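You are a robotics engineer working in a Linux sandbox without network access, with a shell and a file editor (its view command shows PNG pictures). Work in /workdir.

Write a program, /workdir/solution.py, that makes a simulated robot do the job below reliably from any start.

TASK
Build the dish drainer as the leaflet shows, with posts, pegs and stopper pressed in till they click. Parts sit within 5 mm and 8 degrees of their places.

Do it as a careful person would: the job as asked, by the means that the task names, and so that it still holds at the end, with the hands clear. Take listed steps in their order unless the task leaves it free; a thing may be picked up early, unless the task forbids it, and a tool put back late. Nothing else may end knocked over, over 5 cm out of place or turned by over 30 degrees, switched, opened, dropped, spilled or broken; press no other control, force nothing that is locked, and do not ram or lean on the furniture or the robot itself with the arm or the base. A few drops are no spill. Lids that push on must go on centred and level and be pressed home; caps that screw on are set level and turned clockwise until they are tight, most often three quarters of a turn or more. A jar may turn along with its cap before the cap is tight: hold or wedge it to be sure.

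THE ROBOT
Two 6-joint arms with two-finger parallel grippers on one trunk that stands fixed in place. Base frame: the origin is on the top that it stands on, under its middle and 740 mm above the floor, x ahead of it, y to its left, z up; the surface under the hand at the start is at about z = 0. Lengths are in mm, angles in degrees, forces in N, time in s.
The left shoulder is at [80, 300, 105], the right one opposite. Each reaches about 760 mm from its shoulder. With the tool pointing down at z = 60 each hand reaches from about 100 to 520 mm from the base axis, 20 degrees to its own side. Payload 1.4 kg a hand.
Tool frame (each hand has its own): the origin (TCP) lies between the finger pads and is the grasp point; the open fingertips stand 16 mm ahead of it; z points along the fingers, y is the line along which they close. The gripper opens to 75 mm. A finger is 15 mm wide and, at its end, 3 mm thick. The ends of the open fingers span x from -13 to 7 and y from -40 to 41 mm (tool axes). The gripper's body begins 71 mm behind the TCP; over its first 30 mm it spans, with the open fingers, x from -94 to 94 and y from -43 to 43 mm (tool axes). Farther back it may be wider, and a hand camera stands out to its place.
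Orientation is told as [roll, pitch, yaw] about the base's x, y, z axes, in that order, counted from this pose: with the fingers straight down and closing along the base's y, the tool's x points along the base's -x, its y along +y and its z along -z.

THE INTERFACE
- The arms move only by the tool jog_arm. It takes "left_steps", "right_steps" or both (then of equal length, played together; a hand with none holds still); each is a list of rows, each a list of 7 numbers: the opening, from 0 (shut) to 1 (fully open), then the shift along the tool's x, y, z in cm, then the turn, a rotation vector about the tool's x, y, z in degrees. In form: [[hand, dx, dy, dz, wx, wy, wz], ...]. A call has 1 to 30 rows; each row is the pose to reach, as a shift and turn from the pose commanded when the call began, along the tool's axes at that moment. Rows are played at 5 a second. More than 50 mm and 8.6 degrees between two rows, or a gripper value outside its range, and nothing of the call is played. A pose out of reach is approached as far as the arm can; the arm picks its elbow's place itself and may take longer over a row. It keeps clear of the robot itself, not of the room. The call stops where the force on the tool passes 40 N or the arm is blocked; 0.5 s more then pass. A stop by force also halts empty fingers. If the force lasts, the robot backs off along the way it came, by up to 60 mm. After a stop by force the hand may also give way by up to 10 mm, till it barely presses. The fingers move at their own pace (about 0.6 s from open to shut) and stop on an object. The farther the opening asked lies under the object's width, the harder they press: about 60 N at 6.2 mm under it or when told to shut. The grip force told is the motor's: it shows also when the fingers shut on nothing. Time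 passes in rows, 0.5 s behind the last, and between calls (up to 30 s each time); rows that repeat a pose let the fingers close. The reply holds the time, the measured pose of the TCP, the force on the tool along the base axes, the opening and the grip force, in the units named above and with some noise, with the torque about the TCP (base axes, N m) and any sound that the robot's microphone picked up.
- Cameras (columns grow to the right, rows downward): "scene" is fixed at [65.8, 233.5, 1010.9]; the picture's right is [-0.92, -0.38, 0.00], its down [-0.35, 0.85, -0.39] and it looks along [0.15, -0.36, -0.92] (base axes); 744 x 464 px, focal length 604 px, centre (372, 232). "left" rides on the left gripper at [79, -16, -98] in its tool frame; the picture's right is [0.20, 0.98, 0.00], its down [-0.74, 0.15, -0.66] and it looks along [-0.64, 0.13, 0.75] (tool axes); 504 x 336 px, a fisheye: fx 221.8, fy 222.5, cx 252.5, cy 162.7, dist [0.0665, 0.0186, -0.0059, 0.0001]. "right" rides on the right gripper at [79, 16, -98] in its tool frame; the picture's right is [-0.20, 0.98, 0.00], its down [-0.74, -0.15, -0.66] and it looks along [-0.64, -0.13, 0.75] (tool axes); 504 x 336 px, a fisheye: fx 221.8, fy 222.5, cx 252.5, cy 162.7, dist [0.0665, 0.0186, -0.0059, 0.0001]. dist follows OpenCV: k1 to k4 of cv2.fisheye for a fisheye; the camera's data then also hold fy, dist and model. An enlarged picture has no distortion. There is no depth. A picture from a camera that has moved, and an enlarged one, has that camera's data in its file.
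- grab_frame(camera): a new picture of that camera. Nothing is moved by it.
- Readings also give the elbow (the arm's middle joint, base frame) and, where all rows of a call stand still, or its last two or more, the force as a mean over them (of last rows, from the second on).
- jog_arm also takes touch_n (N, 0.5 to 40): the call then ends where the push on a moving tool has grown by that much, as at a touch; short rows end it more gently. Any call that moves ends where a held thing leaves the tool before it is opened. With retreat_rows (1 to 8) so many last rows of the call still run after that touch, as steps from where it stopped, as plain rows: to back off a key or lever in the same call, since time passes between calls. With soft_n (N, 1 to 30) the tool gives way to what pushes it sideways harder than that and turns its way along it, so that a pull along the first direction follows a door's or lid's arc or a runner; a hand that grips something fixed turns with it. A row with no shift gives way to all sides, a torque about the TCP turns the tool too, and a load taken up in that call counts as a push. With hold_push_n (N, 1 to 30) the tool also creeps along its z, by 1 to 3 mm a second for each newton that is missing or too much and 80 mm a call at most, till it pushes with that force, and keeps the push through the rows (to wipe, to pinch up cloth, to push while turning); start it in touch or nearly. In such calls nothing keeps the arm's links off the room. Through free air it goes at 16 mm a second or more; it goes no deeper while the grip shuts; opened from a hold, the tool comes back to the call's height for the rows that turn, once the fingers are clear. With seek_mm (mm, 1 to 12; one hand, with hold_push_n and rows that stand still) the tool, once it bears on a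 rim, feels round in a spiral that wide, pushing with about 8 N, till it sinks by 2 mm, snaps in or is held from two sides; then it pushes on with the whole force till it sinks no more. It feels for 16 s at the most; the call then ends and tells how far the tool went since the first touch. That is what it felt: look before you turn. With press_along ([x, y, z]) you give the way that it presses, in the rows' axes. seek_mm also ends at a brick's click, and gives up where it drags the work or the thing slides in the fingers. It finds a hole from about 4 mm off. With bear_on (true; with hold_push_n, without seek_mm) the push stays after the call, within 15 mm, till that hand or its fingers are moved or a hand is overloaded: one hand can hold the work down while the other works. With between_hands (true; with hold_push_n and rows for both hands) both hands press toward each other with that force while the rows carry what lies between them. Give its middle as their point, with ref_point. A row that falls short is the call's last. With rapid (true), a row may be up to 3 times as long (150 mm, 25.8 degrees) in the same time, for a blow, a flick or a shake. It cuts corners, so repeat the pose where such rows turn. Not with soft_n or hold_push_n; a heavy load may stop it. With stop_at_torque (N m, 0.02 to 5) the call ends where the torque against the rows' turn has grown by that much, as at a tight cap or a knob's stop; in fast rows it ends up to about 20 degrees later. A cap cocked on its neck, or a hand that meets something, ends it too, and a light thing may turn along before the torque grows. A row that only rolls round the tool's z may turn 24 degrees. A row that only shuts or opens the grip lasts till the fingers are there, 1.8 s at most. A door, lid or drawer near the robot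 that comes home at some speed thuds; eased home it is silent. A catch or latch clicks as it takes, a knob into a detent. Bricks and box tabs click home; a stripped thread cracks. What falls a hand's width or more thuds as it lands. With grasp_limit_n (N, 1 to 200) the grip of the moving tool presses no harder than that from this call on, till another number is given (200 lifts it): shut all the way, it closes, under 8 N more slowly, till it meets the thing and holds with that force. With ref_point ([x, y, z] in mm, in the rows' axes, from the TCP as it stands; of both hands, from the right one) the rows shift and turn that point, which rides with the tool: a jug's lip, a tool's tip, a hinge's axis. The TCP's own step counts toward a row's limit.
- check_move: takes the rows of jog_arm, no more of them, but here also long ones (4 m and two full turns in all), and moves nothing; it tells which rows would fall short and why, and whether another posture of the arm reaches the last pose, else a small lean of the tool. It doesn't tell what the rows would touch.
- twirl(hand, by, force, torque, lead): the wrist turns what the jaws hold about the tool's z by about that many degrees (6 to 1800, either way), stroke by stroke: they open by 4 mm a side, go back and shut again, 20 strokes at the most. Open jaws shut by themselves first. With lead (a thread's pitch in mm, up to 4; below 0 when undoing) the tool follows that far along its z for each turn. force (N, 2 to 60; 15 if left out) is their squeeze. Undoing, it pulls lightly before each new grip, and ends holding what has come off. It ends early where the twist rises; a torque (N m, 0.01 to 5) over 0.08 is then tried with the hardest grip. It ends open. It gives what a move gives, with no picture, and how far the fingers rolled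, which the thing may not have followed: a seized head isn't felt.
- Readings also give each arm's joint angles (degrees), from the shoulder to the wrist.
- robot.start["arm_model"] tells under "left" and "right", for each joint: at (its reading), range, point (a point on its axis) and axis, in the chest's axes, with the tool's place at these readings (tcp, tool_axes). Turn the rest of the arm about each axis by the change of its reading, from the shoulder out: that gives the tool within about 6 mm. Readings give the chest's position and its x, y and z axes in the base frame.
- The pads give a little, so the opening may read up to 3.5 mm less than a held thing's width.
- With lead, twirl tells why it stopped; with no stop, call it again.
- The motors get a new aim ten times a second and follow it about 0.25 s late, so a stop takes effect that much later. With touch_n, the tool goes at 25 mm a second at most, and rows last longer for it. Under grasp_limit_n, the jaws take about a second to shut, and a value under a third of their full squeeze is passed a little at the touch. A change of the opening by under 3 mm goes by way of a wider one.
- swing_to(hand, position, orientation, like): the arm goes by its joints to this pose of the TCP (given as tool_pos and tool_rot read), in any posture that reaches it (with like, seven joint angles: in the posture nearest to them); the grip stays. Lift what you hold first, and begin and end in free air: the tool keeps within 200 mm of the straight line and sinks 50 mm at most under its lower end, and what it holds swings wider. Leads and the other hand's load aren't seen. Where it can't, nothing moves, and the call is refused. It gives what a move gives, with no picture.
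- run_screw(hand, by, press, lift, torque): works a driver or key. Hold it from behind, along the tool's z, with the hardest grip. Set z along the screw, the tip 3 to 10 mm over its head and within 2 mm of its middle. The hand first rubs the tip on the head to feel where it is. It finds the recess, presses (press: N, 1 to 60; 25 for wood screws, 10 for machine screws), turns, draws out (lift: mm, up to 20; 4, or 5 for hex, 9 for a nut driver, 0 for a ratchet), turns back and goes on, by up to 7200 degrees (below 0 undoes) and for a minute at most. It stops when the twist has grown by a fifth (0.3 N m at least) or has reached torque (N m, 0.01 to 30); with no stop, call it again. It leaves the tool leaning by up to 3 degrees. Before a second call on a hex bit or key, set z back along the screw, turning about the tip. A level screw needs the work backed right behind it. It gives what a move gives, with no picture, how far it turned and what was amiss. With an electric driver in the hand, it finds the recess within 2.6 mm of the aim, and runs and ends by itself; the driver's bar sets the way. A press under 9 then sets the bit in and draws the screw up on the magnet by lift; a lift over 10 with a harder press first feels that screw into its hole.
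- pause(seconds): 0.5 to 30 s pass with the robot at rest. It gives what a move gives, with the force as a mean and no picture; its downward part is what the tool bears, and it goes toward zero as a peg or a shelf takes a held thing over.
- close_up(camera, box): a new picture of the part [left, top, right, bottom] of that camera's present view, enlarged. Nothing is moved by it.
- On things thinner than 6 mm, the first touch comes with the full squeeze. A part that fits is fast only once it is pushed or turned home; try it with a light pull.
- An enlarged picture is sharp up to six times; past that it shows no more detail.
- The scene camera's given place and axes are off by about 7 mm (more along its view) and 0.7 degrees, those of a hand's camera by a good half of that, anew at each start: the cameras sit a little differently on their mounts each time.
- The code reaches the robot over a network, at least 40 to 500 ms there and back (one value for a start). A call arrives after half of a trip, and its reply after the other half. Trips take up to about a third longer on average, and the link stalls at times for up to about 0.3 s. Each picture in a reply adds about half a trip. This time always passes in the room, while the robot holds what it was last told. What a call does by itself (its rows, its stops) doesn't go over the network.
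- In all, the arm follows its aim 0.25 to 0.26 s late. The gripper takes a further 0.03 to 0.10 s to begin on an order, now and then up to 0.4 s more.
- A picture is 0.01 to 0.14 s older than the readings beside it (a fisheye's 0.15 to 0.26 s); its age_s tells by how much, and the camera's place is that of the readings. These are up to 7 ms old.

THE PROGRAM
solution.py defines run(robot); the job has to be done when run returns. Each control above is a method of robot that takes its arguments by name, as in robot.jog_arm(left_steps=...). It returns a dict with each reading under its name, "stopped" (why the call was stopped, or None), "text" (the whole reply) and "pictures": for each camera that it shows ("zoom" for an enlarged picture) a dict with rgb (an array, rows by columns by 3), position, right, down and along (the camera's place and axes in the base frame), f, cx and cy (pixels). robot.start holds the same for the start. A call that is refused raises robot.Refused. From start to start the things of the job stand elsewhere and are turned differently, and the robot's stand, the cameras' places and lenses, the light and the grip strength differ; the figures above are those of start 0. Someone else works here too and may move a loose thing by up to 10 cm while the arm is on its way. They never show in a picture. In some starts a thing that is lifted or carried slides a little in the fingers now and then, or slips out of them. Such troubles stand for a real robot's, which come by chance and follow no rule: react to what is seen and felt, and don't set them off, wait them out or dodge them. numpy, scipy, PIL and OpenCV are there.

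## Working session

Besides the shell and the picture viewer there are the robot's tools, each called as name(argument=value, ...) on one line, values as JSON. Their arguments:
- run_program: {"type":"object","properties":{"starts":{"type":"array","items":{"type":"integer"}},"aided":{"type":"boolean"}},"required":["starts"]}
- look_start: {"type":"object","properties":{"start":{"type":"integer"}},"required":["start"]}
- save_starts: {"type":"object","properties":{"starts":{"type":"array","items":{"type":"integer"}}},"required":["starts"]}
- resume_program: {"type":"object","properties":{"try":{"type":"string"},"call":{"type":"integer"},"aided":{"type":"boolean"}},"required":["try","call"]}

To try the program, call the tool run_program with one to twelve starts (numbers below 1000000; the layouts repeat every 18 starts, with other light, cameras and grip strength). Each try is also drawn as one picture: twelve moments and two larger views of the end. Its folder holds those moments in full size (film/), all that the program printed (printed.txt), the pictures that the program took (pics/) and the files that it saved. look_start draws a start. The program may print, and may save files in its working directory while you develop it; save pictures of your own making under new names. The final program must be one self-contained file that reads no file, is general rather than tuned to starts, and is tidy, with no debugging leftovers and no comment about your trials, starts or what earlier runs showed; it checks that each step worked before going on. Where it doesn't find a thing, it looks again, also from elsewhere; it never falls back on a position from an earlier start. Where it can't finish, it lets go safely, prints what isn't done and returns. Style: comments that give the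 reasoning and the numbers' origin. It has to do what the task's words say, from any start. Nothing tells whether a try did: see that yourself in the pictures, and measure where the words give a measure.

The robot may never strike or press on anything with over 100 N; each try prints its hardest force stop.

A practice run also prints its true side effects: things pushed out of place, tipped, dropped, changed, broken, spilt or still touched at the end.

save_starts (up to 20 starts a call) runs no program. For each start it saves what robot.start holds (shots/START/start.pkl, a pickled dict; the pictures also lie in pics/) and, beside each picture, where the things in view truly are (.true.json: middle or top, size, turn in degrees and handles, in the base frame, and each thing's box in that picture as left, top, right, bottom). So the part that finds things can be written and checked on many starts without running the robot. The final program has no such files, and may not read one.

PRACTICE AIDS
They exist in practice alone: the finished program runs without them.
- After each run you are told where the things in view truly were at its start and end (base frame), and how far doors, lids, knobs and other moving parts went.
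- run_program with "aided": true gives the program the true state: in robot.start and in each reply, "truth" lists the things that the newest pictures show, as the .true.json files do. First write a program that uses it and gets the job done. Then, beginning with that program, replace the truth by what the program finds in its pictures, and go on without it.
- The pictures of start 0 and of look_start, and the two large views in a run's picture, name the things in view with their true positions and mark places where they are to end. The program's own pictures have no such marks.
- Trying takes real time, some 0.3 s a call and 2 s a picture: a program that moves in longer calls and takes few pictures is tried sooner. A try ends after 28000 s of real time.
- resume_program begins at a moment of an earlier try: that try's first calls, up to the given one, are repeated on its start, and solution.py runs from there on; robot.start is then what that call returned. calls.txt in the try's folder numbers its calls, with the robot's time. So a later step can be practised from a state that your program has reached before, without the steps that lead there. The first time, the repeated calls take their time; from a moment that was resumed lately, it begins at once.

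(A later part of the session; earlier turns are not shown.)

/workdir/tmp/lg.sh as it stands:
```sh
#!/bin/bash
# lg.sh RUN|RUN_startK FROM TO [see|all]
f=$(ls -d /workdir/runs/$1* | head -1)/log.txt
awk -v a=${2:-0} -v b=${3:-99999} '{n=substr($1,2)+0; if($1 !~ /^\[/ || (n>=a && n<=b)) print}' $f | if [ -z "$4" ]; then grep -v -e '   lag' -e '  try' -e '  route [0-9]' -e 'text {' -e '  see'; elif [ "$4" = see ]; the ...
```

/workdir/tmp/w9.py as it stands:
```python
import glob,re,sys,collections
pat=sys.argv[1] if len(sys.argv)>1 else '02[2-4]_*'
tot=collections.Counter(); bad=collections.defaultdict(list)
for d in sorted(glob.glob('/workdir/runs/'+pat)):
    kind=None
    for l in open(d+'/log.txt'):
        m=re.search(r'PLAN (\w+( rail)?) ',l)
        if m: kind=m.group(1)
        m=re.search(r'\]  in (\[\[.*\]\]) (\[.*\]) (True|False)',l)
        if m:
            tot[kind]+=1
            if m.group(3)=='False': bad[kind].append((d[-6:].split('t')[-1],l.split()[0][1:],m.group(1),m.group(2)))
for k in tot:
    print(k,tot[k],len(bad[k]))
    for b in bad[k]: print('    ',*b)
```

run_program(starts=[43,44,45,46,48,50,54,55,57,58,59,60])

```text
start 43: the program ran to its end; ended at 980 s after 479 calls; force stops 0; side effects: none; picture: runs/026_start43/film.png
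truly, at the start (base frame, mm): drip tray middle [389.0, -220.0, 11.0], turned -86.0 degrees; plate hoop middle [316.0, -458.0, 47.0], turned 0.0 degrees; plate hoop middle [352.0, -458.0, 47.0], turned 0.0 degrees; plate hoop middle [388.0, -458.0, 47.0], turned 0.0 degrees; plate hoop middle [424.0, -458.0, 47.0], turned 0.0 degrees; plate hoop middle [460.0, -458.0, 47.0], turned 0.0 degrees; plate hoop middle [496.0, -458.0, 47.0], turned 0.0 degrees; cutlery cup middle [415.0, -565.0, 40.0], turned 111.0 degrees; cutlery cup middle [191.0, -487.0, 40.0], turned 15.0 degrees; long rail middle [240.0, -158.0, 7.0], turned 88.0 degrees; short rail middle [410.0, -19.0, 7.0], turned -2.0 degrees; long rail middle [171.0, -214.0, 7.0], turned 95.0 degrees; short rail middle [386.0, 31.0, 7.0], turned -1.0 degrees; corner post middle [206.0, 80.0, 50.0], turned 91.0 degrees; corner post middle [250.0, 80.0, 50.0], turned 91.0 degrees; corner post middle [294.0, 81.0, 50.0], turned 91.0 degrees
truly, at the end (base frame, mm): drip tray middle [389.0, -220.0, 11.0], turned -86.0 degrees; plate hoop middle [390.0, -237.0, 47.0], turned 94.0 degrees; plate hoop middle [388.0, -210.0, 47.0], turned 94.0 degrees; plate hoop middle [386.0, -183.0, 47.0], turned 94.0 degrees; plate hoop middle [384.0, -156.0, 47.0], turned 94.0 degrees; plate hoop middle [382.0, -129.0, 47.0], turned 94.0 degrees; plate hoop middle [380.0, -103.0, 47.0], turned 94.0 degrees; cutlery cup middle [362.0, -325.0, 45.0], turned 94.0 degrees; cutlery cup middle [431.0, -320.0, 45.0], turned 94.0 degrees; long rail middle [471.0, -214.0, 68.0], turned -86.0 degrees; short rail middle [400.0, -362.0, 82.0], turned 4.0 degrees; long rail middle [306.0, -226.0, 68.0], turned 94.0 degrees; short rail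 middle [378.0, -77.0, 82.0], turned 4.0 degrees; corner post middle [483.0, -356.0, 50.0], turned 66.0 degrees; corner post middle [317.0, -368.0, 50.0], turned 58.0 degrees; corner post middle [462.0, -71.0, 50.0], turned 96.0 degrees
The dish drainer is built.

start 44: the program ran to its end; ended at 1128 s after 528 calls; force stops 0; side effects: none; picture: runs/026_start44/film.png
truly, at the start (base frame, mm): drip tray middle [412.0, -67.0, 11.0], turned -92.0 degrees; plate hoop middle [248.0, -361.0, 47.0], turned 17.0 degrees; plate hoop middle [282.0, -351.0, 47.0], turned 17.0 degrees; plate hoop middle [317.0, -341.0, 47.0], turned 17.0 degrees; plate hoop middle [351.0, -330.0, 47.0], turned 17.0 degrees; plate hoop middle [386.0, -320.0, 47.0], turned 17.0 degrees; plate hoop middle [420.0, -310.0, 47.0], turned 17.0 degrees; cutlery cup middle [156.0, -355.0, 40.0], turned 15.0 degrees; cutlery cup middle [79.0, -136.0, 40.0], turned -133.0 degrees; long rail middle [188.0, -18.0, 7.0], turned -96.0 degrees; short rail middle [422.0, 131.0, 7.0], turned -5.0 degrees; long rail middle [271.0, -37.0, 7.0], turned -91.0 degrees; short rail middle [323.0, 198.0, 7.0], turned -4.0 degrees; corner post middle [374.0, 278.0, 50.0], turned 84.0 degrees; corner post middle [418.0, 273.0, 50.0], turned 84.0 degrees; corner post middle [461.0, 269.0, 50.0], turned 84.0 degrees
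truly, at the end (base frame, mm): drip tray middle [414.0, -67.0, 11.0], turned -92.0 degrees; plate hoop middle [413.0, -83.0, 47.0], turned 88.0 degrees; plate hoop middle [414.0, -57.0, 47.0], turned 88.0 degrees; plate hoop middle [415.0, -30.0, 47.0], turned 88.0 degrees; plate hoop middle [416.0, -3.0, 47.0], turned 88.0 degrees; plate hoop middle [417.0, 24.0, 47.0], turned 88.0 degrees; plate hoop middle [418.0, 51.0, 47.0], turned 88.0 degrees; cutlery cup middle [375.0, -168.0, 45.0], turned 88.0 degrees; cutlery cup middle [444.0, -172.0, 45.0], turned 88.0 degrees; long rail middle [496.0, -69.0, 68.0], turned -92.0 degrees; short rail middle [408.0, -209.0, 82.0], turned -2.0 degrees; long rail middle [330.0, -64.0, 68.0], turned -92.0 degrees; short rail middle [418.0, 76.0, 82.0], turned -2.0 degrees; corner post middle [492.0, -212.0, 50.0], turned 27.0 degrees; corner post middle [326.0, -207.0, 50.0], turned -49.0 degrees; corner post middle [502.0, 74.0, 50.0], turned 66.0 degrees
cup: the cup does not go in
The dish drainer is built.

start 45: the program ran to its end; ended at 837 s after 400 calls; force stops 0; side effects: none; picture: runs/026_start45/film.png
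truly, at the start (base frame, mm): drip tray middle [410.0, -209.0, 11.0], turned -87.0 degrees; plate hoop middle [276.0, -496.0, 47.0], turned 11.0 degrees; plate hoop middle [311.0, -490.0, 47.0], turned 11.0 degrees; plate hoop middle [347.0, -483.0, 47.0], turned 11.0 degrees; plate hoop middle [382.0, -476.0, 47.0], turned 11.0 degrees; plate hoop middle [418.0, -470.0, 47.0], turned 11.0 degrees; plate hoop middle [453.0, -463.0, 47.0], turned 11.0 degrees; cutlery cup middle [169.0, -406.0, 40.0], turned 24.0 degrees; cutlery cup middle [169.0, -512.0, 40.0], turned -59.0 degrees; long rail middle [206.0, -155.0, 7.0], turned -95.0 degrees; short rail middle [396.0, -13.0, 7.0], turned 0.0 degrees; long rail middle [256.0, -101.0, 7.0], turned 91.0 degrees; short rail middle [396.0, 34.0, 7.0], turned 0.0 degrees; corner post middle [262.0, 88.0, 50.0], turned 90.0 degrees; corner post middle [306.0, 88.0, 50.0], turned 90.0 degrees; corner post middle [350.0, 87.0, 50.0], turned 90.0 degrees
truly, at the end (base frame, mm): drip tray middle [410.0, -209.0, 11.0], turned -87.0 degrees; plate hoop middle [411.0, -226.0, 47.0], turned 93.0 degrees; plate hoop middle [410.0, -199.0, 47.0], turned 93.0 degrees; plate hoop middle [408.0, -172.0, 47.0], turned 93.0 degrees; plate hoop middle [406.0, -146.0, 47.0], turned 93.0 degrees; plate hoop middle [405.0, -118.0, 47.0], turned 93.0 degrees; plate hoop middle [404.0, -91.0, 47.0], turned 93.0 degrees; cutlery cup middle [449.0, -311.0, 45.0], turned 93.0 degrees; cutlery cup middle [382.0, -315.0, 45.0], turned -87.0 degrees; long rail middle [493.0, -204.0, 68.0], turned 93.0 degrees; short rail middle [401.0, -67.0, 82.0], turned 3.0 degrees; long rail middle [328.0, -213.0, 68.0], turned 93.0 degrees; short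 rail middle [419.0, -351.0, 82.0], turned 3.0 degrees; corner post middle [501.0, -347.0, 50.0], turned 72.0 degrees; corner post middle [335.0, -357.0, 50.0], turned 64.0 degrees; corner post middle [485.0, -62.0, 50.0], turned 94.0 degrees
The dish drainer is built.

start 46: the program ran to its end; ended at 1054 s after 481 calls; force stops 0; side effects: none; picture: runs/026_start46/film.png
truly, at the start (base frame, mm): drip tray middle [399.0, -71.0, 11.0], turned -89.0 degrees; plate hoop middle [380.0, -347.0, 47.0], turned 0.0 degrees; plate hoop middle [416.0, -347.0, 47.0], turned 0.0 degrees; plate hoop middle [452.0, -347.0, 47.0], turned 0.0 degrees; plate hoop middle [488.0, -347.0, 47.0], turned 0.0 degrees; plate hoop middle [524.0, -346.0, 47.0], turned 0.0 degrees; plate hoop middle [560.0, -346.0, 47.0], turned 0.0 degrees; cutlery cup middle [152.0, -77.0, 40.0], turned 1.0 degrees; cutlery cup middle [291.0, -383.0, 40.0], turned 25.0 degrees; long rail middle [223.0, -55.0, 7.0], turned -90.0 degrees; short rail middle [354.0, 285.0, 7.0], turned 3.0 degrees; long rail middle [267.0, -60.0, 7.0], turned -90.0 degrees; short rail middle [406.0, 141.0, 7.0], turned -174.0 degrees; corner post middle [363.0, 202.0, 50.0], turned 92.0 degrees; corner post middle [407.0, 203.0, 50.0], turned 92.0 degrees; corner post middle [451.0, 204.0, 50.0], turned 92.0 degrees
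truly, at the end (base frame, mm): drip tray middle [401.0, -72.0, 11.0], turned -89.0 degrees; plate hoop middle [401.0, -90.0, 47.0], turned 91.0 degrees; plate hoop middle [400.0, -63.0, 47.0], turned 91.0 degrees; plate hoop middle [401.0, -35.0, 47.0], turned 91.0 degrees; plate hoop middle [399.0, -9.0, 47.0], turned 91.0 degrees; plate hoop middle [399.0, 19.0, 47.0], turned 91.0 degrees; plate hoop middle [399.0, 46.0, 47.0], turned 91.0 degrees; cutlery cup middle [436.0, -176.0, 45.0], turned -89.0 degrees; cutlery cup middle [368.0, -177.0, 45.0], turned 91.0 degrees; long rail middle [483.0, -70.0, 68.0], turned -89.0 degrees; short rail middle [398.0, 70.0, 82.0], turned 1.0 degrees; long rail middle [317.0, -74.0, 68.0], turned -89.0 degrees; short rail middle [403.0, -215.0, 82.0], turned -179.0 degrees; corner post middle [487.0, -214.0, 50.0], turned 39.0 degrees; corner post middle [321.0, -217.0, 50.0], turned 46.0 degrees; corner post middle [481.0, 72.0, 50.0], turned 75.0 degrees
The dish drainer is built.

start 48: the program ran to its end; ended at 980 s after 416 calls; force stops 0; side effects: none; picture: runs/026_start48/film.png
truly, at the start (base frame, mm): drip tray middle [375.0, -110.0, 11.0], turned -97.0 degrees; plate hoop middle [277.0, -381.0, 47.0], turned 5.0 degrees; plate hoop middle [313.0, -378.0, 47.0], turned 5.0 degrees; plate hoop middle [349.0, -375.0, 47.0], turned 5.0 degrees; plate hoop middle [385.0, -372.0, 47.0], turned 5.0 degrees; plate hoop middle [421.0, -369.0, 47.0], turned 5.0 degrees; plate hoop middle [457.0, -366.0, 47.0], turned 5.0 degrees; cutlery cup middle [112.0, -179.0, 40.0], turned 26.0 degrees; cutlery cup middle [190.0, -394.0, 40.0], turned -99.0 degrees; long rail middle [105.0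, 22.0, 7.0], turned -89.0 degrees; short rail middle [405.0, 94.0, 7.0], turned -4.0 degrees; long rail middle [185.0, -38.0, 7.0], turned 88.0 degrees; short rail middle [396.0, 134.0, 7.0], turned 0.0 degrees; corner post middle [292.0, 179.0, 50.0], turned 90.0 degrees; corner post middle [336.0, 179.0, 50.0], turned 90.0 degrees; corner post middle [380.0, 179.0, 50.0], turned 90.0 degrees
truly, at the end (base frame, mm): drip tray middle [376.0, -109.0, 11.0], turned -97.0 degrees; plate hoop middle [373.0, -127.0, 47.0], turned 83.0 degrees; plate hoop middle [377.0, -99.0, 47.0], turned 83.0 degrees; plate hoop middle [380.0, -73.0, 47.0], turned 83.0 degrees; plate hoop middle [384.0, -46.0, 47.0], turned 83.0 degrees; plate hoop middle [387.0, -19.0, 47.0], turned 83.0 degrees; plate hoop middle [390.0, 7.0, 47.0], turned 83.0 degrees; cutlery cup middle [396.0, -216.0, 45.0], turned 83.0 degrees; cutlery cup middle [329.0, -208.0, 45.0], turned 83.0 degrees; long rail middle [458.0, -120.0, 68.0], turned -97.0 degrees; short rail middle [394.0, 32.0, 82.0], turned -7.0 degrees; long rail middle [294.0, -99.0, 68.0], turned 83.0 degrees; short rail middle [358.0, -252.0, 82.0], turned -7.0 degrees; corner post middle [441.0, -261.0, 50.0], turned 23.0 degrees; corner post middle [276.0, -241.0, 50.0], turned 13.0 degrees; corner post middle [476.0, 22.0, 50.0], turned 75.0 degrees
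The dish drainer is built.

start 50: the program ran to its end; ended at 1170 s after 531 calls; force stops 0; side effects: none; picture: runs/026_start50/film.png
truly, at the start (base frame, mm): drip tray middle [410.0, -50.0, 11.0], turned -91.0 degrees; plate hoop middle [332.0, -341.0, 47.0], turned -2.0 degrees; plate hoop middle [368.0, -342.0, 47.0], turned -2.0 degrees; plate hoop middle [404.0, -344.0, 47.0], turned -2.0 degrees; plate hoop middle [440.0, -345.0, 47.0], turned -2.0 degrees; plate hoop middle [476.0, -347.0, 47.0], turned -2.0 degrees; plate hoop middle [512.0, -348.0, 47.0], turned -2.0 degrees; cutlery cup middle [240.0, -395.0, 40.0], turned -68.0 degrees; cutlery cup middle [44.0, -156.0, 40.0], turned -39.0 degrees; long rail middle [215.0, -47.0, 7.0], turned 92.0 degrees; short rail middle [403.0, 144.0, 7.0], turned 3.0 degrees; long rail middle [276.0, -21.0, 7.0], turned -90.0 degrees; short rail middle [396.0, 188.0, 7.0], turned -3.0 degrees; corner post middle [209.0, 239.0, 50.0], turned 91.0 degrees; corner post middle [253.0, 240.0, 50.0], turned 91.0 degrees; corner post middle [297.0, 240.0, 50.0], turned 91.0 degrees
truly, at the end (base frame, mm): drip tray middle [411.0, -50.0, 11.0], turned -91.0 degrees; plate hoop middle [410.0, -65.0, 47.0], turned 89.0 degrees; plate hoop middle [410.0, -41.0, 47.0], turned 89.0 degrees; plate hoop middle [411.0, -14.0, 47.0], turned 89.0 degrees; plate hoop middle [412.0, 13.0, 47.0], turned 89.0 degrees; plate hoop middle [412.0, 40.0, 47.0], turned 89.0 degrees; plate hoop middle [413.0, 67.0, 47.0], turned 89.0 degrees; cutlery cup middle [374.0, -153.0, 45.0], turned -91.0 degrees; cutlery cup middle [444.0, -154.0, 45.0], turned -91.0 degrees; long rail middle [494.0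, -52.0, 68.0], turned 89.0 degrees; short rail middle [408.0, -194.0, 82.0], turned -1.0 degrees; long rail middle [327.0, -50.0, 68.0], turned -91.0 degrees; short rail middle [413.0, 93.0, 82.0], turned -1.0 degrees; corner post middle [325.0, -192.0, 50.0], turned 13.0 degrees; corner post middle [496.0, 91.0, 50.0], turned 82.0 degrees; corner post middle [330.0, 94.0, 50.0], turned 52.0 degrees
short rail: not where it was: short rail
The dish drainer is built.

start 54: the program ran to its end; ended at 1117 s after 445 calls; force stops 0; side effects: none; picture: runs/026_start54/film.png
truly, at the start (base frame, mm): drip tray middle [406.0, -110.0, 11.0], turned -93.0 degrees; plate hoop middle [303.0, -387.0, 47.0], turned 8.0 degrees; plate hoop middle [339.0, -382.0, 47.0], turned 8.0 degrees; plate hoop middle [375.0, -377.0, 47.0], turned 8.0 degrees; plate hoop middle [410.0, -372.0, 47.0], turned 8.0 degrees; plate hoop middle [446.0, -367.0, 47.0], turned 8.0 degrees; plate hoop middle [482.0, -362.0, 47.0], turned 8.0 degrees; cutlery cup middle [122.0, -25.0, 40.0], turned -28.0 degrees; cutlery cup middle [116.0, -112.0, 40.0], turned -62.0 degrees; long rail middle [231.0, -123.0, 7.0], turned -90.0 degrees; short rail middle [414.0, 89.0, 7.0], turned -6.0 degrees; long rail middle [267.0, -110.0, 7.0], turned -90.0 degrees; short rail middle [396.0, 134.0, 7.0], turned 0.0 degrees; corner post middle [230.0, 187.0, 50.0], turned 94.0 degrees; corner post middle [274.0, 190.0, 50.0], turned 94.0 degrees; corner post middle [318.0, 193.0, 50.0], turned 94.0 degrees
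truly, at the end (base frame, mm): drip tray middle [414.0, -107.0, 11.0], turned -92.0 degrees; plate hoop middle [413.0, -125.0, 47.0], turned 88.0 degrees; plate hoop middle [414.0, -98.0, 47.0], turned 88.0 degrees; plate hoop middle [416.0, -70.0, 47.0], turned 88.0 degrees; plate hoop middle [417.0, -44.0, 47.0], turned 88.0 degrees; plate hoop middle [417.0, -16.0, 47.0], turned 88.0 degrees; plate hoop middle [418.0, 11.0, 47.0], turned 88.0 degrees; cutlery cup middle [444.0, -211.0, 45.0], turned -92.0 degrees; cutlery cup middle [376.0, -211.0, 45.0], turned -93.0 degrees; long rail middle [496.0, -109.0, 68.0], turned -92.0 degrees; short rail middle [409.0, -250.0, 82.0], turned -2.0 degrees; long rail middle [331.0, -105.0, 68.0], turned -92.0 degrees; short rail middle [418.0, 36.0, 82.0], turned -2.0 degrees; corner post middle [326.0, -247.0, 50.0], turned 26.0 degrees; corner post middle [502.0, 33.0, 50.0], turned 73.0 degrees; corner post middle [336.0, 39.0, 50.0], turned 64.0 degrees
The dish drainer is built.

start 55: the program ran to its end; ended at 1511 s after 801 calls; force stops 0; side effects: none; picture: runs/026_start55/film.png
truly, at the start (base frame, mm): drip tray middle [419.0, -106.0, 11.0], turned -90.0 degrees; plate hoop middle [270.0, -339.0, 47.0], turned -2.0 degrees; plate hoop middle [306.0, -340.0, 47.0], turned -2.0 degrees; plate hoop middle [342.0, -341.0, 47.0], turned -2.0 degrees; plate hoop middle [378.0, -343.0, 47.0], turned -2.0 degrees; plate hoop middle [414.0, -344.0, 47.0], turned -2.0 degrees; plate hoop middle [450.0, -346.0, 47.0], turned -2.0 degrees; cutlery cup middle [147.0, -405.0, 40.0], turned 76.0 degrees; cutlery cup middle [575.0, -408.0, 40.0], turned 144.0 degrees; long rail middle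 [205.0, -93.0, 7.0], turned -95.0 degrees; short rail middle [396.0, 87.0, 7.0], turned 0.0 degrees; long rail middle [109.0, -84.0, 7.0], turned 85.0 degrees; short rail middle [338.0, 142.0, 7.0], turned 2.0 degrees; corner post middle [278.0, 190.0, 50.0], turned 90.0 degrees; corner post middle [322.0, 190.0, 50.0], turned 90.0 degrees; corner post middle [366.0, 190.0, 50.0], turned 90.0 degrees
truly, at the end (base frame, mm): drip tray middle [428.0, -104.0, 11.0], turned -89.0 degrees; plate hoop middle [429.0, -122.0, 47.0], turned 91.0 degrees; plate hoop middle [428.0, -94.0, 47.0], turned 91.0 degrees; plate hoop middle [427.0, -68.0, 47.0], turned 91.0 degrees; plate hoop middle [427.0, -41.0, 47.0], turned 91.0 degrees; plate hoop middle [426.0, -13.0, 47.0], turned 92.0 degrees; plate hoop middle [425.0, 13.0, 47.0], turned 91.0 degrees; cutlery cup middle [397.0, -208.0, 45.0], turned -88.0 degrees; cutlery cup middle [464.0, -208.0, 45.0], turned -89.0 degrees; long rail middle [345.0, -107.0, 68.0], turned -89.0 degrees; short rail middle [425.0, 38.0, 82.0], turned 1.0 degrees; long rail middle [512.0, -101.0, 68.0], turned 91.0 degrees; short rail middle [431.0, -247.0, 82.0], turned 1.0 degrees; corner post middle [515.0, -245.0, 50.0], turned 23.0 degrees; corner post middle [349.0, -249.0, 50.0], turned 24.0 degrees; corner post middle [508.0, 41.0, 50.0], turned 75.0 degrees
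stopper: not where it was: stopper
cup: not where it was: cup
long rail: something holds the right arm back
long rail: something holds the right arm back
long rail: the long rail does not go in
long rail: out of reach
long rail: the long rail does not go in
long rail: out of reach
The dish drainer is built.

start 57: the program ran to its end; ended at 1065 s after 413 calls; force stops 0; side effects: none; picture: runs/026_start57/film.png
truly, at the start (base frame, mm): drip tray middle [354.0, -351.0, 11.0], turned -86.0 degrees; plate hoop middle [259.0, -601.0, 47.0], turned 3.0 degrees; plate hoop middle [295.0, -599.0, 47.0], turned 3.0 degrees; plate hoop middle [331.0, -597.0, 47.0], turned 3.0 degrees; plate hoop middle [366.0, -595.0, 47.0], turned 3.0 degrees; plate hoop middle [402.0, -594.0, 47.0], turned 3.0 degrees; plate hoop middle [438.0, -592.0, 47.0], turned 3.0 degrees; cutlery cup middle [96.0, -581.0, 40.0], turned 134.0 degrees; cutlery cup middle [315.0, -706.0, 40.0], turned 88.0 degrees; long rail middle [181.0, -360.0, 7.0], turned -89.0 degrees; short rail middle [-14.0, -210.0, 7.0], turned -90.0 degrees; long rail middle [217.0, -360.0, 7.0], turned -90.0 degrees; short rail middle [349.0, -130.0, 7.0], turned -1.0 degrees; corner post middle [231.0, -61.0, 50.0], turned 94.0 degrees; corner post middle [275.0, -58.0, 50.0], turned 94.0 degrees; corner post middle [319.0, -55.0, 50.0], turned 94.0 degrees
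truly, at the end (base frame, mm): drip tray middle [354.0, -351.0, 11.0], turned -86.0 degrees; plate hoop middle [355.0, -368.0, 47.0], turned 94.0 degrees; plate hoop middle [354.0, -342.0, 47.0], turned 94.0 degrees; plate hoop middle [351.0, -315.0, 47.0], turned 94.0 degrees; plate hoop middle [350.0, -288.0, 47.0], turned 94.0 degrees; plate hoop middle [348.0, -260.0, 47.0], turned 94.0 degrees; plate hoop middle [346.0, -234.0, 47.0], turned 94.0 degrees; cutlery cup middle [395.0, -452.0, 45.0], turned 95.0 degrees; cutlery cup middle [327.0, -457.0, 45.0], turned 96.0 degrees; long rail middle [437.0, -345.0, 68.0], turned 94.0 degrees; short rail middle [343.0, -209.0, 82.0], turned -176.0 degrees; long rail middle [271.0, -357.0, 68.0], turned -86.0 degrees; short rail middle [365.0, -494.0, 82.0], turned 4.0 degrees; corner post middle [281.0, -500.0, 50.0], turned 49.0 degrees; corner post middle [426.0, -203.0, 50.0], turned 88.0 degrees; corner post middle [261.0, -215.0, 50.0], turned 110.0 degrees
stopper: not where it was: stopper
stopper: no way to take the stopper
stopper: no way to take the stopper
Not mounted: stopper

start 58: the program ran to its end; ended at 1006 s after 460 calls; force stops 0; side effects: none; picture: runs/026_start58/film.png
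truly, at the start (base frame, mm): drip tray middle [363.0, -371.0, 11.0], turned -92.0 degrees; plate hoop middle [258.0, -665.0, 47.0], turned 19.0 degrees; plate hoop middle [292.0, -654.0, 47.0], turned 19.0 degrees; plate hoop middle [326.0, -642.0, 47.0], turned 19.0 degrees; plate hoop middle [361.0, -631.0, 47.0], turned 19.0 degrees; plate hoop middle [395.0, -619.0, 47.0], turned 19.0 degrees; plate hoop middle [429.0, -608.0, 47.0], turned 19.0 degrees; cutlery cup middle [30.0, -464.0, 40.0], turned 57.0 degrees; cutlery cup middle [88.0, -595.0, 40.0], turned 120.0 degrees; long rail middle [153.0, -241.0, 7.0], turned 97.0 degrees; short rail middle [350.0, -175.0, 7.0], turned -2.0 degrees; long rail middle [213.0, -341.0, 7.0], turned -93.0 degrees; short rail middle [427.0, -119.0, 7.0], turned 1.0 degrees; corner post middle [284.0, -28.0, 50.0], turned 90.0 degrees; corner post middle [328.0, -27.0, 50.0], turned 90.0 degrees; corner post middle [372.0, -27.0, 50.0], turned 90.0 degrees
truly, at the end (base frame, mm): drip tray middle [363.0, -371.0, 11.0], turned -92.0 degrees; plate hoop middle [363.0, -388.0, 47.0], turned 88.0 degrees; plate hoop middle [364.0, -361.0, 47.0], turned 88.0 degrees; plate hoop middle [365.0, -334.0, 47.0], turned 88.0 degrees; plate hoop middle [366.0, -307.0, 47.0], turned 88.0 degrees; plate hoop middle [367.0, -280.0, 47.0], turned 88.0 degrees; plate hoop middle [369.0, -253.0, 47.0], turned 88.0 degrees; cutlery cup middle [325.0, -473.0, 45.0], turned 88.0 degrees; cutlery cup middle [392.0, -475.0, 45.0], turned 88.0 degrees; long rail middle [281.0, -367.0, 68.0], turned 88.0 degrees; short rail middle [370.0, -228.0, 82.0], turned -2.0 degrees; long rail middle [447.0, -374.0, 68.0], turned 87.0 degrees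; short rail middle [358.0, -514.0, 82.0], turned -2.0 degrees; corner post middle [440.0, -517.0, 50.0], turned -17.0 degrees; corner post middle [274.0, -510.0, 50.0], turned -25.0 degrees; corner post middle [452.0, -232.0, 50.0], turned 12.0 degrees
long rail: the long rail does not go in
The dish drainer is built.

start 59: the program ran to its end; ended at 1378 s after 598 calls; force stops 0; side effects: none; picture: runs/026_start59/film.png
truly, at the start (base frame, mm): drip tray middle [363.0, -258.0, 11.0], turned -87.0 degrees; plate hoop middle [223.0, -551.0, 47.0], turned 4.0 degrees; plate hoop middle [259.0, -548.0, 47.0], turned 4.0 degrees; plate hoop middle [295.0, -545.0, 47.0], turned 4.0 degrees; plate hoop middle [331.0, -542.0, 47.0], turned 4.0 degrees; plate hoop middle [367.0, -540.0, 47.0], turned 4.0 degrees; plate hoop middle [403.0, -537.0, 47.0], turned 4.0 degrees; cutlery cup middle [109.0, -419.0, 40.0], turned 40.0 degrees; cutlery cup middle [109.0, -523.0, 40.0], turned -21.0 degrees; long rail middle [151.0, -157.0, 7.0], turned 85.0 degrees; short rail middle [336.0, -54.0, 7.0], turned 2.0 degrees; long rail middle [210.0, -245.0, 7.0], turned -86.0 degrees; short rail middle [346.0, -16.0, 7.0], turned 0.0 degrees; corner post middle [298.0, 33.0, 50.0], turned 89.0 degrees; corner post middle [342.0, 33.0, 50.0], turned 89.0 degrees; corner post middle [386.0, 32.0, 50.0], turned 89.0 degrees
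truly, at the end (base frame, mm): drip tray middle [366.0, -258.0, 11.0], turned -86.0 degrees; plate hoop middle [367.0, -275.0, 47.0], turned 94.0 degrees; plate hoop middle [366.0, -249.0, 47.0], turned 93.0 degrees; plate hoop middle [364.0, -222.0, 47.0], turned 93.0 degrees; plate hoop middle [362.0, -195.0, 47.0], turned 94.0 degrees; plate hoop middle [361.0, -168.0, 47.0], turned 94.0 degrees; plate hoop middle [359.0, -141.0, 47.0], turned 93.0 degrees; cutlery cup middle [338.0, -365.0, 45.0], turned -87.0 degrees; cutlery cup middle [407.0, -360.0, 45.0], turned -86.0 degrees; long rail middle [283.0, -264.0, 68.0], turned 93.0 degrees; short rail middle [374.0, -401.0, 82.0], turned 3.0 degrees; long rail middle [449.0, -254.0, 68.0], turned 93.0 degrees; short rail middle [357.0, -115.0, 82.0], turned 3.0 degrees; corner post middle [292.0, -406.0, 50.0], turned 49.0 degrees; corner post middle [440.0, -110.0, 50.0], turned 94.0 degrees; corner post middle [275.0, -121.0, 50.0], turned 117.0 degrees
stopper: out of reach
long rail: the long rail slipped out of the fingers
long rail: the long rail does not go in
long rail: the long rail does not go in
The dish drainer is built.

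start 60: the program ran to its end; ended at 1221 s after 498 calls; force stops 0; side effects: none; picture: runs/026_start60/film.png
truly, at the start (base frame, mm): drip tray middle [401.0, -317.0, 11.0], turned -88.0 degrees; plate hoop middle [313.0, -579.0, 47.0], turned -14.0 degrees; plate hoop middle [348.0, -587.0, 47.0], turned -14.0 degrees; plate hoop middle [383.0, -596.0, 47.0], turned -14.0 degrees; plate hoop middle [418.0, -604.0, 47.0], turned -14.0 degrees; plate hoop middle [453.0, -613.0, 47.0], turned -14.0 degrees; plate hoop middle [488.0, -621.0, 47.0], turned -14.0 degrees; cutlery cup middle [161.0, -370.0, 40.0], turned -81.0 degrees; cutlery cup middle [196.0, -590.0, 40.0], turned 85.0 degrees; long rail middle [219.0, -327.0, 7.0], turned -90.0 degrees; short rail middle [384.0, -119.0, 7.0], turned 5.0 degrees; long rail middle [257.0, -328.0, 7.0], turned -92.0 degrees; short rail middle [325.0, -64.0, 7.0], turned -1.0 degrees; corner post middle [210.0, -4.0, 50.0], turned 98.0 degrees; corner post middle [253.0, 3.0, 50.0], turned 98.0 degrees; corner post middle [297.0, 9.0, 50.0], turned 98.0 degrees
truly, at the end (base frame, mm): drip tray middle [402.0, -317.0, 11.0], turned -88.0 degrees; plate hoop middle [399.0, -198.0, 47.0], turned 92.0 degrees; plate hoop middle [399.0, -226.0, 47.0], turned 92.0 degrees; plate hoop middle [400.0, -253.0, 47.0], turned 91.0 degrees; plate hoop middle [400.0, -279.0, 47.0], turned 92.0 degrees; plate hoop middle [401.0, -307.0, 47.0], turned 91.0 degrees; plate hoop middle [402.0, -334.0, 47.0], turned 91.0 degrees; cutlery cup middle [370.0, -421.0, 45.0], turned -88.0 degrees; cutlery cup middle [439.0, -419.0, 45.0], turned 93.0 degrees; long rail middle [484.0, -314.0, 68.0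], turned -88.0 degrees; short rail middle [397.0, -174.0, 82.0], turned 1.0 degrees; long rail middle [318.0, -319.0, 68.0], turned 92.0 degrees; short rail middle [405.0, -459.0, 82.0], turned 2.0 degrees; corner post middle [489.0, -457.0, 50.0], turned 55.0 degrees; corner post middle [323.0, -462.0, 50.0], turned 48.0 degrees; corner post middle [480.0, -171.0, 50.0], turned 85.0 degrees
cup: the cup does not go in
The dish drainer is built.
```

```bash
cd /workdir; du -sh runs/025_start100/* runs/026_start43/* | sort -h | tail -8; for d in runs/00* runs/01* runs/020* runs/021* runs/025*; do rm -rf $d/st $d/pics; done; df -h /workdir | tail -1; grep -c -e leant -e STOP runs/026*/log.txt | tr '\n' ' '; python3 tmp/w9.py '026_*' | cut -c1-120; tmp/lg.sh 026_start57 0 50 | cut -c1-200
```

```text
1.7M	runs/026_start43/film.png
2.8M	runs/025_start100/rec.pkl
3.5M	runs/026_start43/film
3.7M	runs/025_start100/film
49M	runs/026_start43/pics
64M	runs/026_start43/st
66M	runs/025_start100/pics
9.5G	runs/025_start100/st
/dev/vda        252G  7.2G   74G   9% /
runs/026_start43/log.txt:0 runs/026_start44/log.txt:0 runs/026_start45/log.txt:0 runs/026_start46/log.txt:0 runs/026_start48/log.txt:0 runs/026_start50/log.txt:0 runs/026_start54/log.txt:0 runs/026_start55/log.txt:1 runs/026_start57/log.txt:0 runs/026_start58/log.txt:0 runs/026_start59/log.txt:3 runs/026_start60/log.txt:0 stopper 11 0
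hoop 73 1
     55 186 [[0.3, -1.1, 15.0], [0.3, -1.1, 14.3]] [-0.2 -0.4  1. ]
post 56 8
     43 174 [[-0.6, 0.7, 12.6]] [-2.  -1.1  3.7]
     43 240 [[0.4, -0.9, 13.8]] [-1.  -1.9 12.8]
     45 217 [[-1.2, 0.2, 14.0]] [-0.2 -1.4 13.3]
     46 231 [[1.0, 0.4, 15.9]] [-0.9  0.4  7.8]
     48 216 [[-1.2, -0.4, 12.3]] [ 0.3 -0.7 11.5]
     50 229 [[-1.6, 0.0, 12.2]] [ 0.8 -0.1 11.2]
     54 207 [[1.4, -0.6, 10.2]] [ 0.  -0.1  2.5]
     55 269 [[0.2, 0.1, 13.5]] [-0.7  0.4 13.2]
peg 27 3
     44 273 [[-1.6, 0.9, 12.9]] [ 0.9 -2.4  6.9]
     50 281 [[-2.1, -0.1, 12.6]] [ 3.2 -3.5  8.9]
     60 259 [[-1.3, 0.4, 12.3]] [ 1.1 -1.  11. ]
cup 44 20
     44 305 [[1.1, 0.4, 11.0], [0.6, 0.9, 11.1]] [3.1 0.  9.3]
     44 346 [[-1.3, 0.4, 7.2], [-1.3, 0.5, 6.2]] [ 1.3 -0.2 12.5]
     44 358 [[0.5, -1.7, 10.5], [0.2, -1.4, 10.5]] [ 3.1  2.  13.2]
     44 367 [[0.8, -1.2, 11.0], [0.4, -0.9, 10.7]] [-2.9 -0.8  8. ]
     44 378 [[0.7, -0.6, 10.7], [0.5, -0.4, 10.5]] [-2.9 -1.2 10.8]
     44 397 [[0.6, -1.1, 11.1], [0.4, -0.9, 10.7]] [1.4 0.2 5.9]
     46 303 [[-0.0, -1.5, 10.8], [-0.3, -1.3, 11.0]] [-4.6 -2.   5.1]
     48 307 [[3.6, 0.2, 10.8], [3.3, 0.4, 11.1]] [ 1.4 -1.   7.8]
     50 318 [[-4.4, -1.3, 10.3], [-5.6, -0.2, 11.6]] [-5.8 -1.7  2.6]
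     50 360 [[-0.1, -2.5, 11.1], [-0.2, -2.4, 11.6]] [2.8 0.4 8.8]
     54 276 [[-0.6, -1.3, 11.6], [-1.0, -0.9, 11.7]] [ 0.9 -1.   6.7]
     54 313 [[0.3, -1.4, 11.3], [0.5, -1.6, 11.4]] [2.7 0.8 9.6]
     54 323 [[-0.5, -1.1, 12.1], [-0.8, -0.8, 12.1]] [ 3.6 -0.3  7.7]
     55 371 [[4.3, -0.6, 11.8], [3.8, -0.2, 10.9]] [ 2.9 -2.2  9.3]
     57 267 [[-0.4, -1.4, 11.4], [-0.7, -1.1, 11.2]] [ 2.5 -0.2 10.9]
     58 280 [[-0.4, -0.3, 9.9], [-1.3, 0.5, 10.5]] [-3.5  1.5  5.7]
     60 307 [[0.5, -0.7, 11.1], [0.2, -0.5, 11.1]] [-3.7  1.1  4.9]
     60 321 [[1.0, -1.6, 11.6], [0.5, -1.2, 11.6]] [-3.4  1.9  3.2]
     60 334 [[0.4, -1.8, 11.4], [0.0, -1.5, 11.4]] [-1.4  2.6  5.8]
     60 347 [[-0.9, -0.8, 10.6], [-1.2, -0.5, 10.6]] [-0.2 -0.1  7.6]
long rail 53 29
     43 401 [[-2.8, 2.3, 28.5], [-2.8, 3.5, 29.9]] [ 0.5 -0.6  0.2]
     44 458 [[-0.8, -0.7, 23.6], [-0.8, 1.0, 24.8]] [1.3 1.4 4.5]
     46 362 [[-0.5, 2.0, 27.7], [-0.5, 2.5, 28.2]] [ 1.9 -1.  12.4]
     46 376 [[-0.5, 1.9, 28.5], [-0.5, 1.7, 28.3]] [ 2.3  0.2 11.1]
     50 403 [[-2.0, 2.8, 30.0], [-1.9, 2.8, 37.1]] [4.6 2.  3.7]
     55 444 [[1.1, 3.4, 27.9], [1.1, 2.4, 27.5]] [ 1.  -0.8 12.1]
     55 464 [[0.4, 4.3, 28.3], [0.4, 3.5, 28.1]] [3.3 1.  7.9]
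     55 477 [[-3.1, -0.5, 17.6], [-2.8, 3.0, 29.2]] [4.6 1.5 6.2]
     55 500 [[-0.4, 3.7, 27.9], [-0.4, 4.1, 28.1]] [ 1.7 -0.5 12.7]
     55 521 [[-1.5, 3.5, 30.2], [-1.5, 3.1, 29.6]] [6.3 1.7 4.4]
     55 538 [[0.5, 2.0, 29.6], [0.5, 1.8, 29.1]] [4.5 0.9 1.2]
     55 553 [[0.0, 2.7, 30.5], [0.0, 2.9, 29.5]] [-1.5 -0.2 -0.6]
     55 608 [[-0.4, 2.8, 30.2], [-0.4, 2.6, 29.8]] [-0.2 -0.4 -0.6]
     55 623 [[-0.5, 2.3, 30.5], [-0.5, 2.0, 30.2]] [ 0.1  0.  -0.1]
     55 641 [[-1.3, 2.4, 27.9], [-1.3, 2.9, 28.2]] [ 2.6  0.1 12.3]
     55 659 [[-2.8, 0.2, 17.2], [-2.6, 2.4, 29.8]] [4.1 1.7 5.1]
     55 701 [[-0.4, -1.2, 24.7], [-0.4, -0.7, 24.4]] [ 1.2 -1.4  1.3]
     58 339 [[-0.9, -0.3, 28.5], [-0.9, 2.1, 30.1]] [-0.9  0.3 -0.1]
     58 355 [[0.3, 2.2, 30.0], [0.3, 2.0, 30.8]] [1.  0.9 1.7]
     58 372 [[1.8, 2.4, 30.8], [1.8, 1.5, 30.1]] [-0.2 -0.8  1.4]
     58 389 [[0.2, 1.9, 29.9], [0.2, 2.6, 31.0]] [-0.7  0.1  0.8]
     59 370 [[0.4, 1.4, 26.5], [0.8, 0.3, 10.3]] [-0.8 -1.1  5.2]
     59 394 [[-2.9, 0.4, 26.8], [-2.9, -1.5, 27.1]] [ 0.2 -0.4  0.3]
     59 415 [[-1.3, 1.7, 29.0], [-1.2, 3.1, 29.5]] [-0.8  0.8  0.6]
     59 436 [[-0.7, 2.2, 29.5], [-0.7, 1.7, 29.6]] [ 0.7 -0.1  0.4]
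     59 462 [[-1.3, 2.0, 28.6], [-1.3, 3.3, 29.7]] [-0.7  0.8  1.3]
     59 481 [[-0.4, 1.7, 30.0], [0.4, -0.3, 8.4]] [ 0.  -0.3  4.7]
     59 498 [[-3.0, -1.8, 26.2], [-2.9, -0.1, 29.6]] [-0.1 -0.3 -0.7]
     59 519 [[-1.4, 2.1, 27.5], [-1.3, 3.0, 30.9]] [1.2 0.7 0.7]
short rail 25 1
     60 469 [[1.4, -2.7, 14.4], [2.4, 0.4, -3.3]] [4.1 0.5 8.7]
[0 2]   wall [array([ 100. , -751.5,    0. ]), array([ 500. , -751.5,    0. ])] 0.040357284717731645 [array([342.3 ,  34.92, 105.  ]), array([426.4 ,  34.05, 105.  ]), array([257.96,  39.54, 105.  ])]
[8 22]   wall [array([ 100., -753.,    0.]), array([ 500., -753.,    0.])] 0.04066588112671451 [array([257.96,  39.54, 105.  ]), array([342.09,  34.96, 105.  ]), array([426.34,  34.01, 105.  ])]
[8 52]  look at [ 209.79 -362.01    5.76] ['long rail', 'long rail']
[15 98] PLAN stopper right 0.0 [ 0.  0. 38.] [ 0.17  0.   -0.98] [ 212.66 -143.17   -0.02] [ 0. -0.  1.] 18 
[16 101]  near 4.4 20.1
[19 116] TROUBLE not where it was: stopper
[19 116] MARK trouble
[31 146]   lead stopper [ 195.94 -168.02   -2.38] [-0.14 -0.17  0.98] 0.85 [(0.68, 19)] True (np.float64(0.5815789473684211), np.False_)
[31 146]   lead stopper [ 190.83 -171.02   38.  ] [ 0. -0. -1.] 1.0 [(0.76, 17)] True (np.float64(0.7647058823529411), np.False_)
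[31 146]   lead stopper [ 190.86 -170.99   38.  ] [-0.  0. -1.] 1.0 [(0.76, 17)] True (np.float64(0.7647058823529411), np.False_)
[31 147]   lead stopper [ 192.14 -171.38    0.  ] [0. 0. 1.] 1.0 [(0.68, 19)] True (np.float64(0.6842105263157895), np.False_)
[31 147]   lead stopper [ 188.71 -170.23   14.65] [ 0.01 -0.02  1.  ] 0.85 [(0.74, 19)] False False
[31 147]   lead stopper [ 187.93 -170.14   52.  ] [-0. -0. -1.] 0.85 [(0.76, 17)] False False
[31 147]  look at [ 190.83 -171.02   20.51] ['stopper']
[33 161]   lead stopper [ 191.03 -170.81   38.  ] [ 0. -0. -1.] 1.0 [(0.86, 28), (0.68, 19)] True (np.float64(0.9206766917293233), True)
[33 161]   lead stopper [ 191.03 -170.79   38.  ] [-0.  0. -1.] 1.0 [(0.89, 28), (0.68, 19)] True (np.float64(0.9385338345864662), True)
[33 161]   lead stopper [ 192.46 -170.26    0.  ] [0. 0. 1.] 1.0 [(0.36, 28), (0.89, 18)] True (np.float64(0.623015873015873), np.False_)
[33 161]   lead stopper [ 191.07 -170.81   38.  ] [-0.  0. -1.] 1.0 [(0.9, 30), (0.68, 19)] True (np.float64(0.9421052631578948), True)
[33 161]   lead stopper [ 191.05 -170.79   38.  ] [ 0. -0. -1.] 1.0 [(0.93, 29), (0.68, 19)] True (np.float64(0.9576225045372051), True)
[33 161]   lead stopper [ 191.7  -170.16   37.54] [-0.02 -0.01 -1.  ] 0.85 [(0.93, 28), (0.68, 19)] True (np.float64(0.8354323308270677), True)
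[33 161]   lead stopper [ 191.71 -170.2    37.48] [-0.02 -0.01 -1.  ] 0.85 [(0.93, 28), (0.72, 18)] True (np.float64(0.8515873015873016), True)
[33 161]   lead stopper [ 179.69 -197.67   13.61] [ 0.38  0.91 -0.18] 1.0 [(0.76, 25), (0.32, 19)] True (np.float64(0.5378947368421052), np.False_)
[33 162]   lead stopper [ 186.16 -183.19   26.63] [ 0.38  0.92 -0.06] 0.85 [(0.73, 26), (0.26, 19)] False False
[33 162] TROUBLE no way to take the stopper
[33 162] MARK trouble
[33 162] MARK done 0 stopper
[34 170] PLAN hoop right 0.2 [ 0.  0. 74.] [ 0.    0.17 -0.98] [ 272.85 -596.22    7.29] [0. 0. 1.] 18 
[35 172]  near 2.5 18.6
[37 180]  pre [-0.97  4.66 -0.74  0.59 -0.3  -0.15]
[38 185]  at [0.49 0.17 2.57 0.34 0.25 0.1 ] [-0.4  0.8  1.5]
[39 190]  at [ 0.41 -0.52  1.29  0.25  0.16  0.12] [-0.2 -0.1  0.2]
[40 192]  shut 8.7 [ 0.08 -0.46  0.72  0.34  0.26  0.13] [ 2.1 -2.9  5.7]
[41 195]  put cost [0.03]
[41 195]  near 1.4 14.0
[44 216]  tips [[-3.5, -0.7, 28.6], [-3.1, -0.7, 28.5]] 0.71
[45 221]  aim  [[-0.5, -0.9, 19.0], [-0.5, -0.9, 19.0]]
[46 225]  tips [[-0.5, -0.8, 19.2], [-0.5, -0.8, 19.1]] 0.7
[47 230]  pushed [[0.1, -0.3, 2.8], [-0.1, -0.3, 2.7]] [-0.1 -1.   1.2] True
[47 230]  in [[0.1, -0.3, 2.8], [-0.1, -0.3, 2.7]] [-0.1 -1.   1.2] True
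```

```bash
cd /workdir; for r in 022 023 024; do echo $r; python3 tmp/w9.py $r'_*' | grep -v '^  ' | tr '\n' ';'; echo; done; python3 tmp/w9.py '024_*' | sed -n '/^cup/,$p' | cut -c1-110; diff /tmp/src_024/b_vision.py src/b_vision.py; diff /tmp/src_024/c_parts.py src/c_parts.py
```

```text
022
stopper 2 0;hoop 12 0;post 8 0;peg 8 4;cup 5 1;long rail 4 0;short rail 4 0;
023
stopper 6 0;hoop 31 1;post 23 0;peg 12 0;cup 13 3;long rail 8 0;short rail 6 0;
024
stopper 12 0;hoop 76 4;post 47 0;peg 26 2;cup 46 22;long rail 30 8;short rail 27 5;
cup 46 22
     26 342 [[-0.0, -1.8, 10.6], [-0.0, -1.8, 10.9]] [-2.6 -1.3  6. ]
     26 358 [[-0.4, -1.3, 7.1], [-0.4, -1.2, 7.3]] [-4.3 -2.9  8.7]
     27 362 [[-6.4, -7.2, 27.2], [-6.2, -7.3, 29.5]] [-2.2  0.3  6.5]
     27 378 [[-6.0, -6.0, 27.1], [-5.8, -6.1, 29.2]] [-4.3 -0.8  4.2]
     27 418 [[-0.3, -2.8, 12.0], [-0.2, -2.8, 12.3]] [ 2.1 -0.8 13.7]
     29 276 [[0.0, 2.4, 9.8], [-0.4, 2.7, 9.4]] [-1.9 -0.7 11.1]
     31 271 [[1.5, 5.1, 10.9], [1.5, 5.2, 10.0]] [-2.6 -0.2  5.4]
     32 292 [[1.7, -0.9, 11.0], [1.5, -0.7, 10.6]] [-1.7 -1.3  8.4]
     32 327 [[1.5, -1.6, 7.4], [1.5, -1.6, 7.7]] [ 2.   1.1 12. ]
     32 336 [[0.7, -1.8, 11.9], [0.8, -1.9, 12.1]] [-2.8 -0.4  2.8]
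     32 346 [[0.4, -1.2, 7.4], [0.4, -1.2, 7.3]] [-0.5 -0.9  9.5]
     32 356 [[1.3, -1.4, 7.6], [1.3, -1.3, 7.4]] [-0.4 -0.9  9.4]
     35 264 [[-0.5, -0.3, 7.9], [-0.5, -0.3, 7.9]] [-0.2 -0.1 12.7]
     35 274 [[0.6, -1.1, 12.6], [0.4, -0.9, 12.6]] [-2.1 -0.3  5.5]
     35 284 [[-0.6, -0.2, 7.9], [-0.4, -0.4, 7.8]] [-2.4  0.6  9.2]
     37 306 [[-0.0, 0.7, 11.8], [-0.2, 0.8, 11.7]] [-3.7 -0.6  3.5]
     38 295 [[-1.2, -0.2, 11.6], [-1.3, -0.1, 11.5]] [ 0.  -1.5  9.5]
     38 305 [[-1.0, -0.3, 11.9], [-0.9, -0.3, 11.6]] [ 1.6 -1.7 11. ]
     39 326 [[3.3, -1.4, 11.2], [3.2, -1.3, 10.8]] [-2.6  2.9 10.2]
     39 335 [[5.0, 0.0, 12.0], [4.8, 0.2, 11.2]] [-1.4  1.3  5.7]
     42 281 [[1.5, 0.3, 11.0], [1.5, 0.3, 10.8]] [ 0.7  1.3 10.8]
     42 292 [[0.1, -1.9, 11.6], [-0.1, -1.8, 11.6]] [ 0.7  0.  10. ]
long rail 30 8
     29 340 [[-1.1, 3.3, 26.1], [-1.1, 4.4, 28.1]] [-1.4  1.4 23.2]
     29 363 [[0.5, 2.7, 30.9], [1.4, 0.2, 7.8]] [-0.4 -2.8  4.6]
     31 329 [[-0.7, -2.7, 28.5], [-0.3, 0.6, 14.9]] [0.5 1.  5.3]
     31 348 [[2.9, -3.1, 27.5], [3.1, -14.2, 27.1]] [ 0.2 -7.  35.1]
     32 423 [[1.1, 2.3, 19.9], [1.3, 4.5, 31.8]] [7.9 2.4 1. ]
     37 407 [[-5.3, 1.0, 24.6], [-5.2, 2.0, 31.5]] [ 0.6 -0.1 23.8]
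     37 469 [[-0.1, 0.7, 28.7], [-0.1, 0.3, 27.6]] [ 1.  -1.2 14.2]
     38 386 [[-2.2, -1.1, 13.8], [-1.3, 3.6, 35.3]] [0.3 1.  4.6]
short rail 27 5
     34 371 [[-6.1, 0.9, 16.4], [-6.1, -1.3, 20.1]] [ 0.6 -1.  17.7]
     34 386 [[7.9, 0.3, 18.5], [7.9, -0.9, 16.8]] [ 0.9 -1.3 20.4]
     34 397 [[-6.7, 0.7, 2.6], [-5.5, 0.8, 21.9]] [ 6.9 -2.3  4.5]
     34 408 [[-2.5, 1.0, 3.7], [-1.6, -0.0, 20.4]] [ 5.1 -1.6  4.2]
     34 427 [[-9.3, 0.4, 15.7], [-9.2, -0.1, 18.2]] [-3.9 -0.7 23.1]
104a105,106
>     if name == 'dim':  # white in the darkness between the fingers
>         return soft(low, 0.1, 0.2) * soft(1 - low / top, 0.6, 0.45)
119c121,122
<     'paper': ('paper', (1.5, 0.5, -1.5)), 'teal': ('teal', (-1.0, 0.5, 0.5)),
---
>     'paper': ('paper', (1.5, 0.5, -1.5)), 'teal': ('teal', (-1.0, 0.5, 0.5)), 'bore': ('dim', (0.4, 0.4, 0.4)),
>     **{colour + ' on teal': (colour, None) for colour in ('pink', 'purple', 'yellow')},
250,251c253,254
<     kind = np.where((kind == 'white') & (colours[outer] == 'teal'), 'white on teal', kind)
<     kind = np.where(np.isin(kind, ('pink', 'purple', 'yellow')) & (colours[outer] == 'teal'), 'tinged', kind)
---
>     on_tray = np.isin(kind, ('white', 'pink', 'purple', 'yellow')) & (colours[outer] == 'teal')
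>     kind = np.where(on_tray, np.char.add(kind, ' on teal'), kind)
316d318
<         right[m] = np.maximum(score[:, :-8], score[:, 1:-7])
319,320c321,327
<             slope[m] = np.linalg.norm(drop * (usual.max(-1, keepdims=True) / usual) ** 1.2, axis=-1)
<             right[m] *= 1 - np.minimum(score[:, 8:], score[:, 7:-1])
---
>             scale = (usual.max(-1, keepdims=True) / usual) ** 1.2
>             # A round part darkens towards its outline, so a change along its own colour counts for less.
>             own = unit((light[m] * score[..., None] ** 2).sum(1, keepdims=True) * scale)
>             slope[m] = np.linalg.norm(drop * scale - 0.5 * (drop * scale * own).sum(-1, keepdims=True) * own, axis=-1)
>             # The part may mirror the tray, or the tray may shine: one of the two scores tells them apart.
>             scores = [score] + ([colour_score(c[m], 'tinged')] if name.endswith('on teal') else [])
>             right[m] = np.max([np.maximum(v[:, :-8], v[:, 1:-7]) * (1 - np.minimum(v[:, 8:], v[:, 7:-1])) for v in scores], 0)
322a330
>             right[m] = np.maximum(score[:, :-8], score[:, 1:-7])
334a343,354
> def outbid(uv, normal, offset):
>     """Which points have found an edge that lies nearer to another edge of the model.
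> 
>     A rail's side is as white as its top or as grey as the table, so of its two edges often only one shows.
>     """
>     i, j = np.nonzero((cdist(uv + offset[:, None] * normal, uv) < np.hypot(offset, 2.5)[:, None]) & (normal @ normal.T > 0.9))
>     apart = ((uv[j] - uv[i]) * normal[i]).sum(1)
>     lost = np.zeros(len(uv), bool)
>     lost[i[(np.abs(apart) > 0.5) & (np.abs(offset[i] - apart) < np.abs(offset[i]))]] = True
>     return lost
> 
> 
366c386,387
<         trust = soft(power, 0.015, 0.07)
---
>         spare = outbid(uv, normal, offset) & (power > 0.03) & np.char.startswith(kind, 'white')
>         trust = soft(power, 0.015, 0.07) * ~spare
375c396
<     hit = (np.abs(offset - J @ x) < 0.9 * px) & (trust > 0.3)
---
>     hit = ((np.abs(offset - J @ x) < 0.9 * px) & (trust > 0.3))[~spare]
40c40
< CATCH = {'stopper': 2.2, 'post': 2.2, 'peg': 2.2, 'hoop': 1.6, 'cup': 2.2, 'long rail': 2.3, 'short rail': 2.3}
---
> CATCH = {'stopper': 2.2, 'post': 2.2, 'peg': 2.2, 'hoop': 1.6, 'cup': 1.4, 'long rail': 2.3, 'short rail': 2.3}
91,92c91,92
<     faces = [oblong(length / 2, 8.95, RAIL)] + holes
<     return Shape('white', [block(length / 2, 9, 0, RAIL)], [(face, 'white') for face in faces], outline)
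---
>     faces = [(oblong(length / 2, 8.95, RAIL), 'white')] + [(hole, 'bore') for hole in holes]
>     return Shape('white', [block(length / 2, 9, 0, RAIL)], faces, outline)
160c160,162
<     'tray': [slab((0, 0, 2), (158, 98, 2))] + [slab((*at, 9), (25, 29, 8)) for at in TRAY_POCKETS]
---
>     'tray': [slab((0, 0, 2), (158, 98, 2))]
>             + [slab((104 + s * 23.5, 0, 9), (1.5, 63, 8)) for s in (1, -1)]  # the pockets' walls
>             + [slab((104, y, 9), (25, half, 8)) for y, half in ((61.5, 1.5), (0, 8), (-61.5, 1.5))]
```

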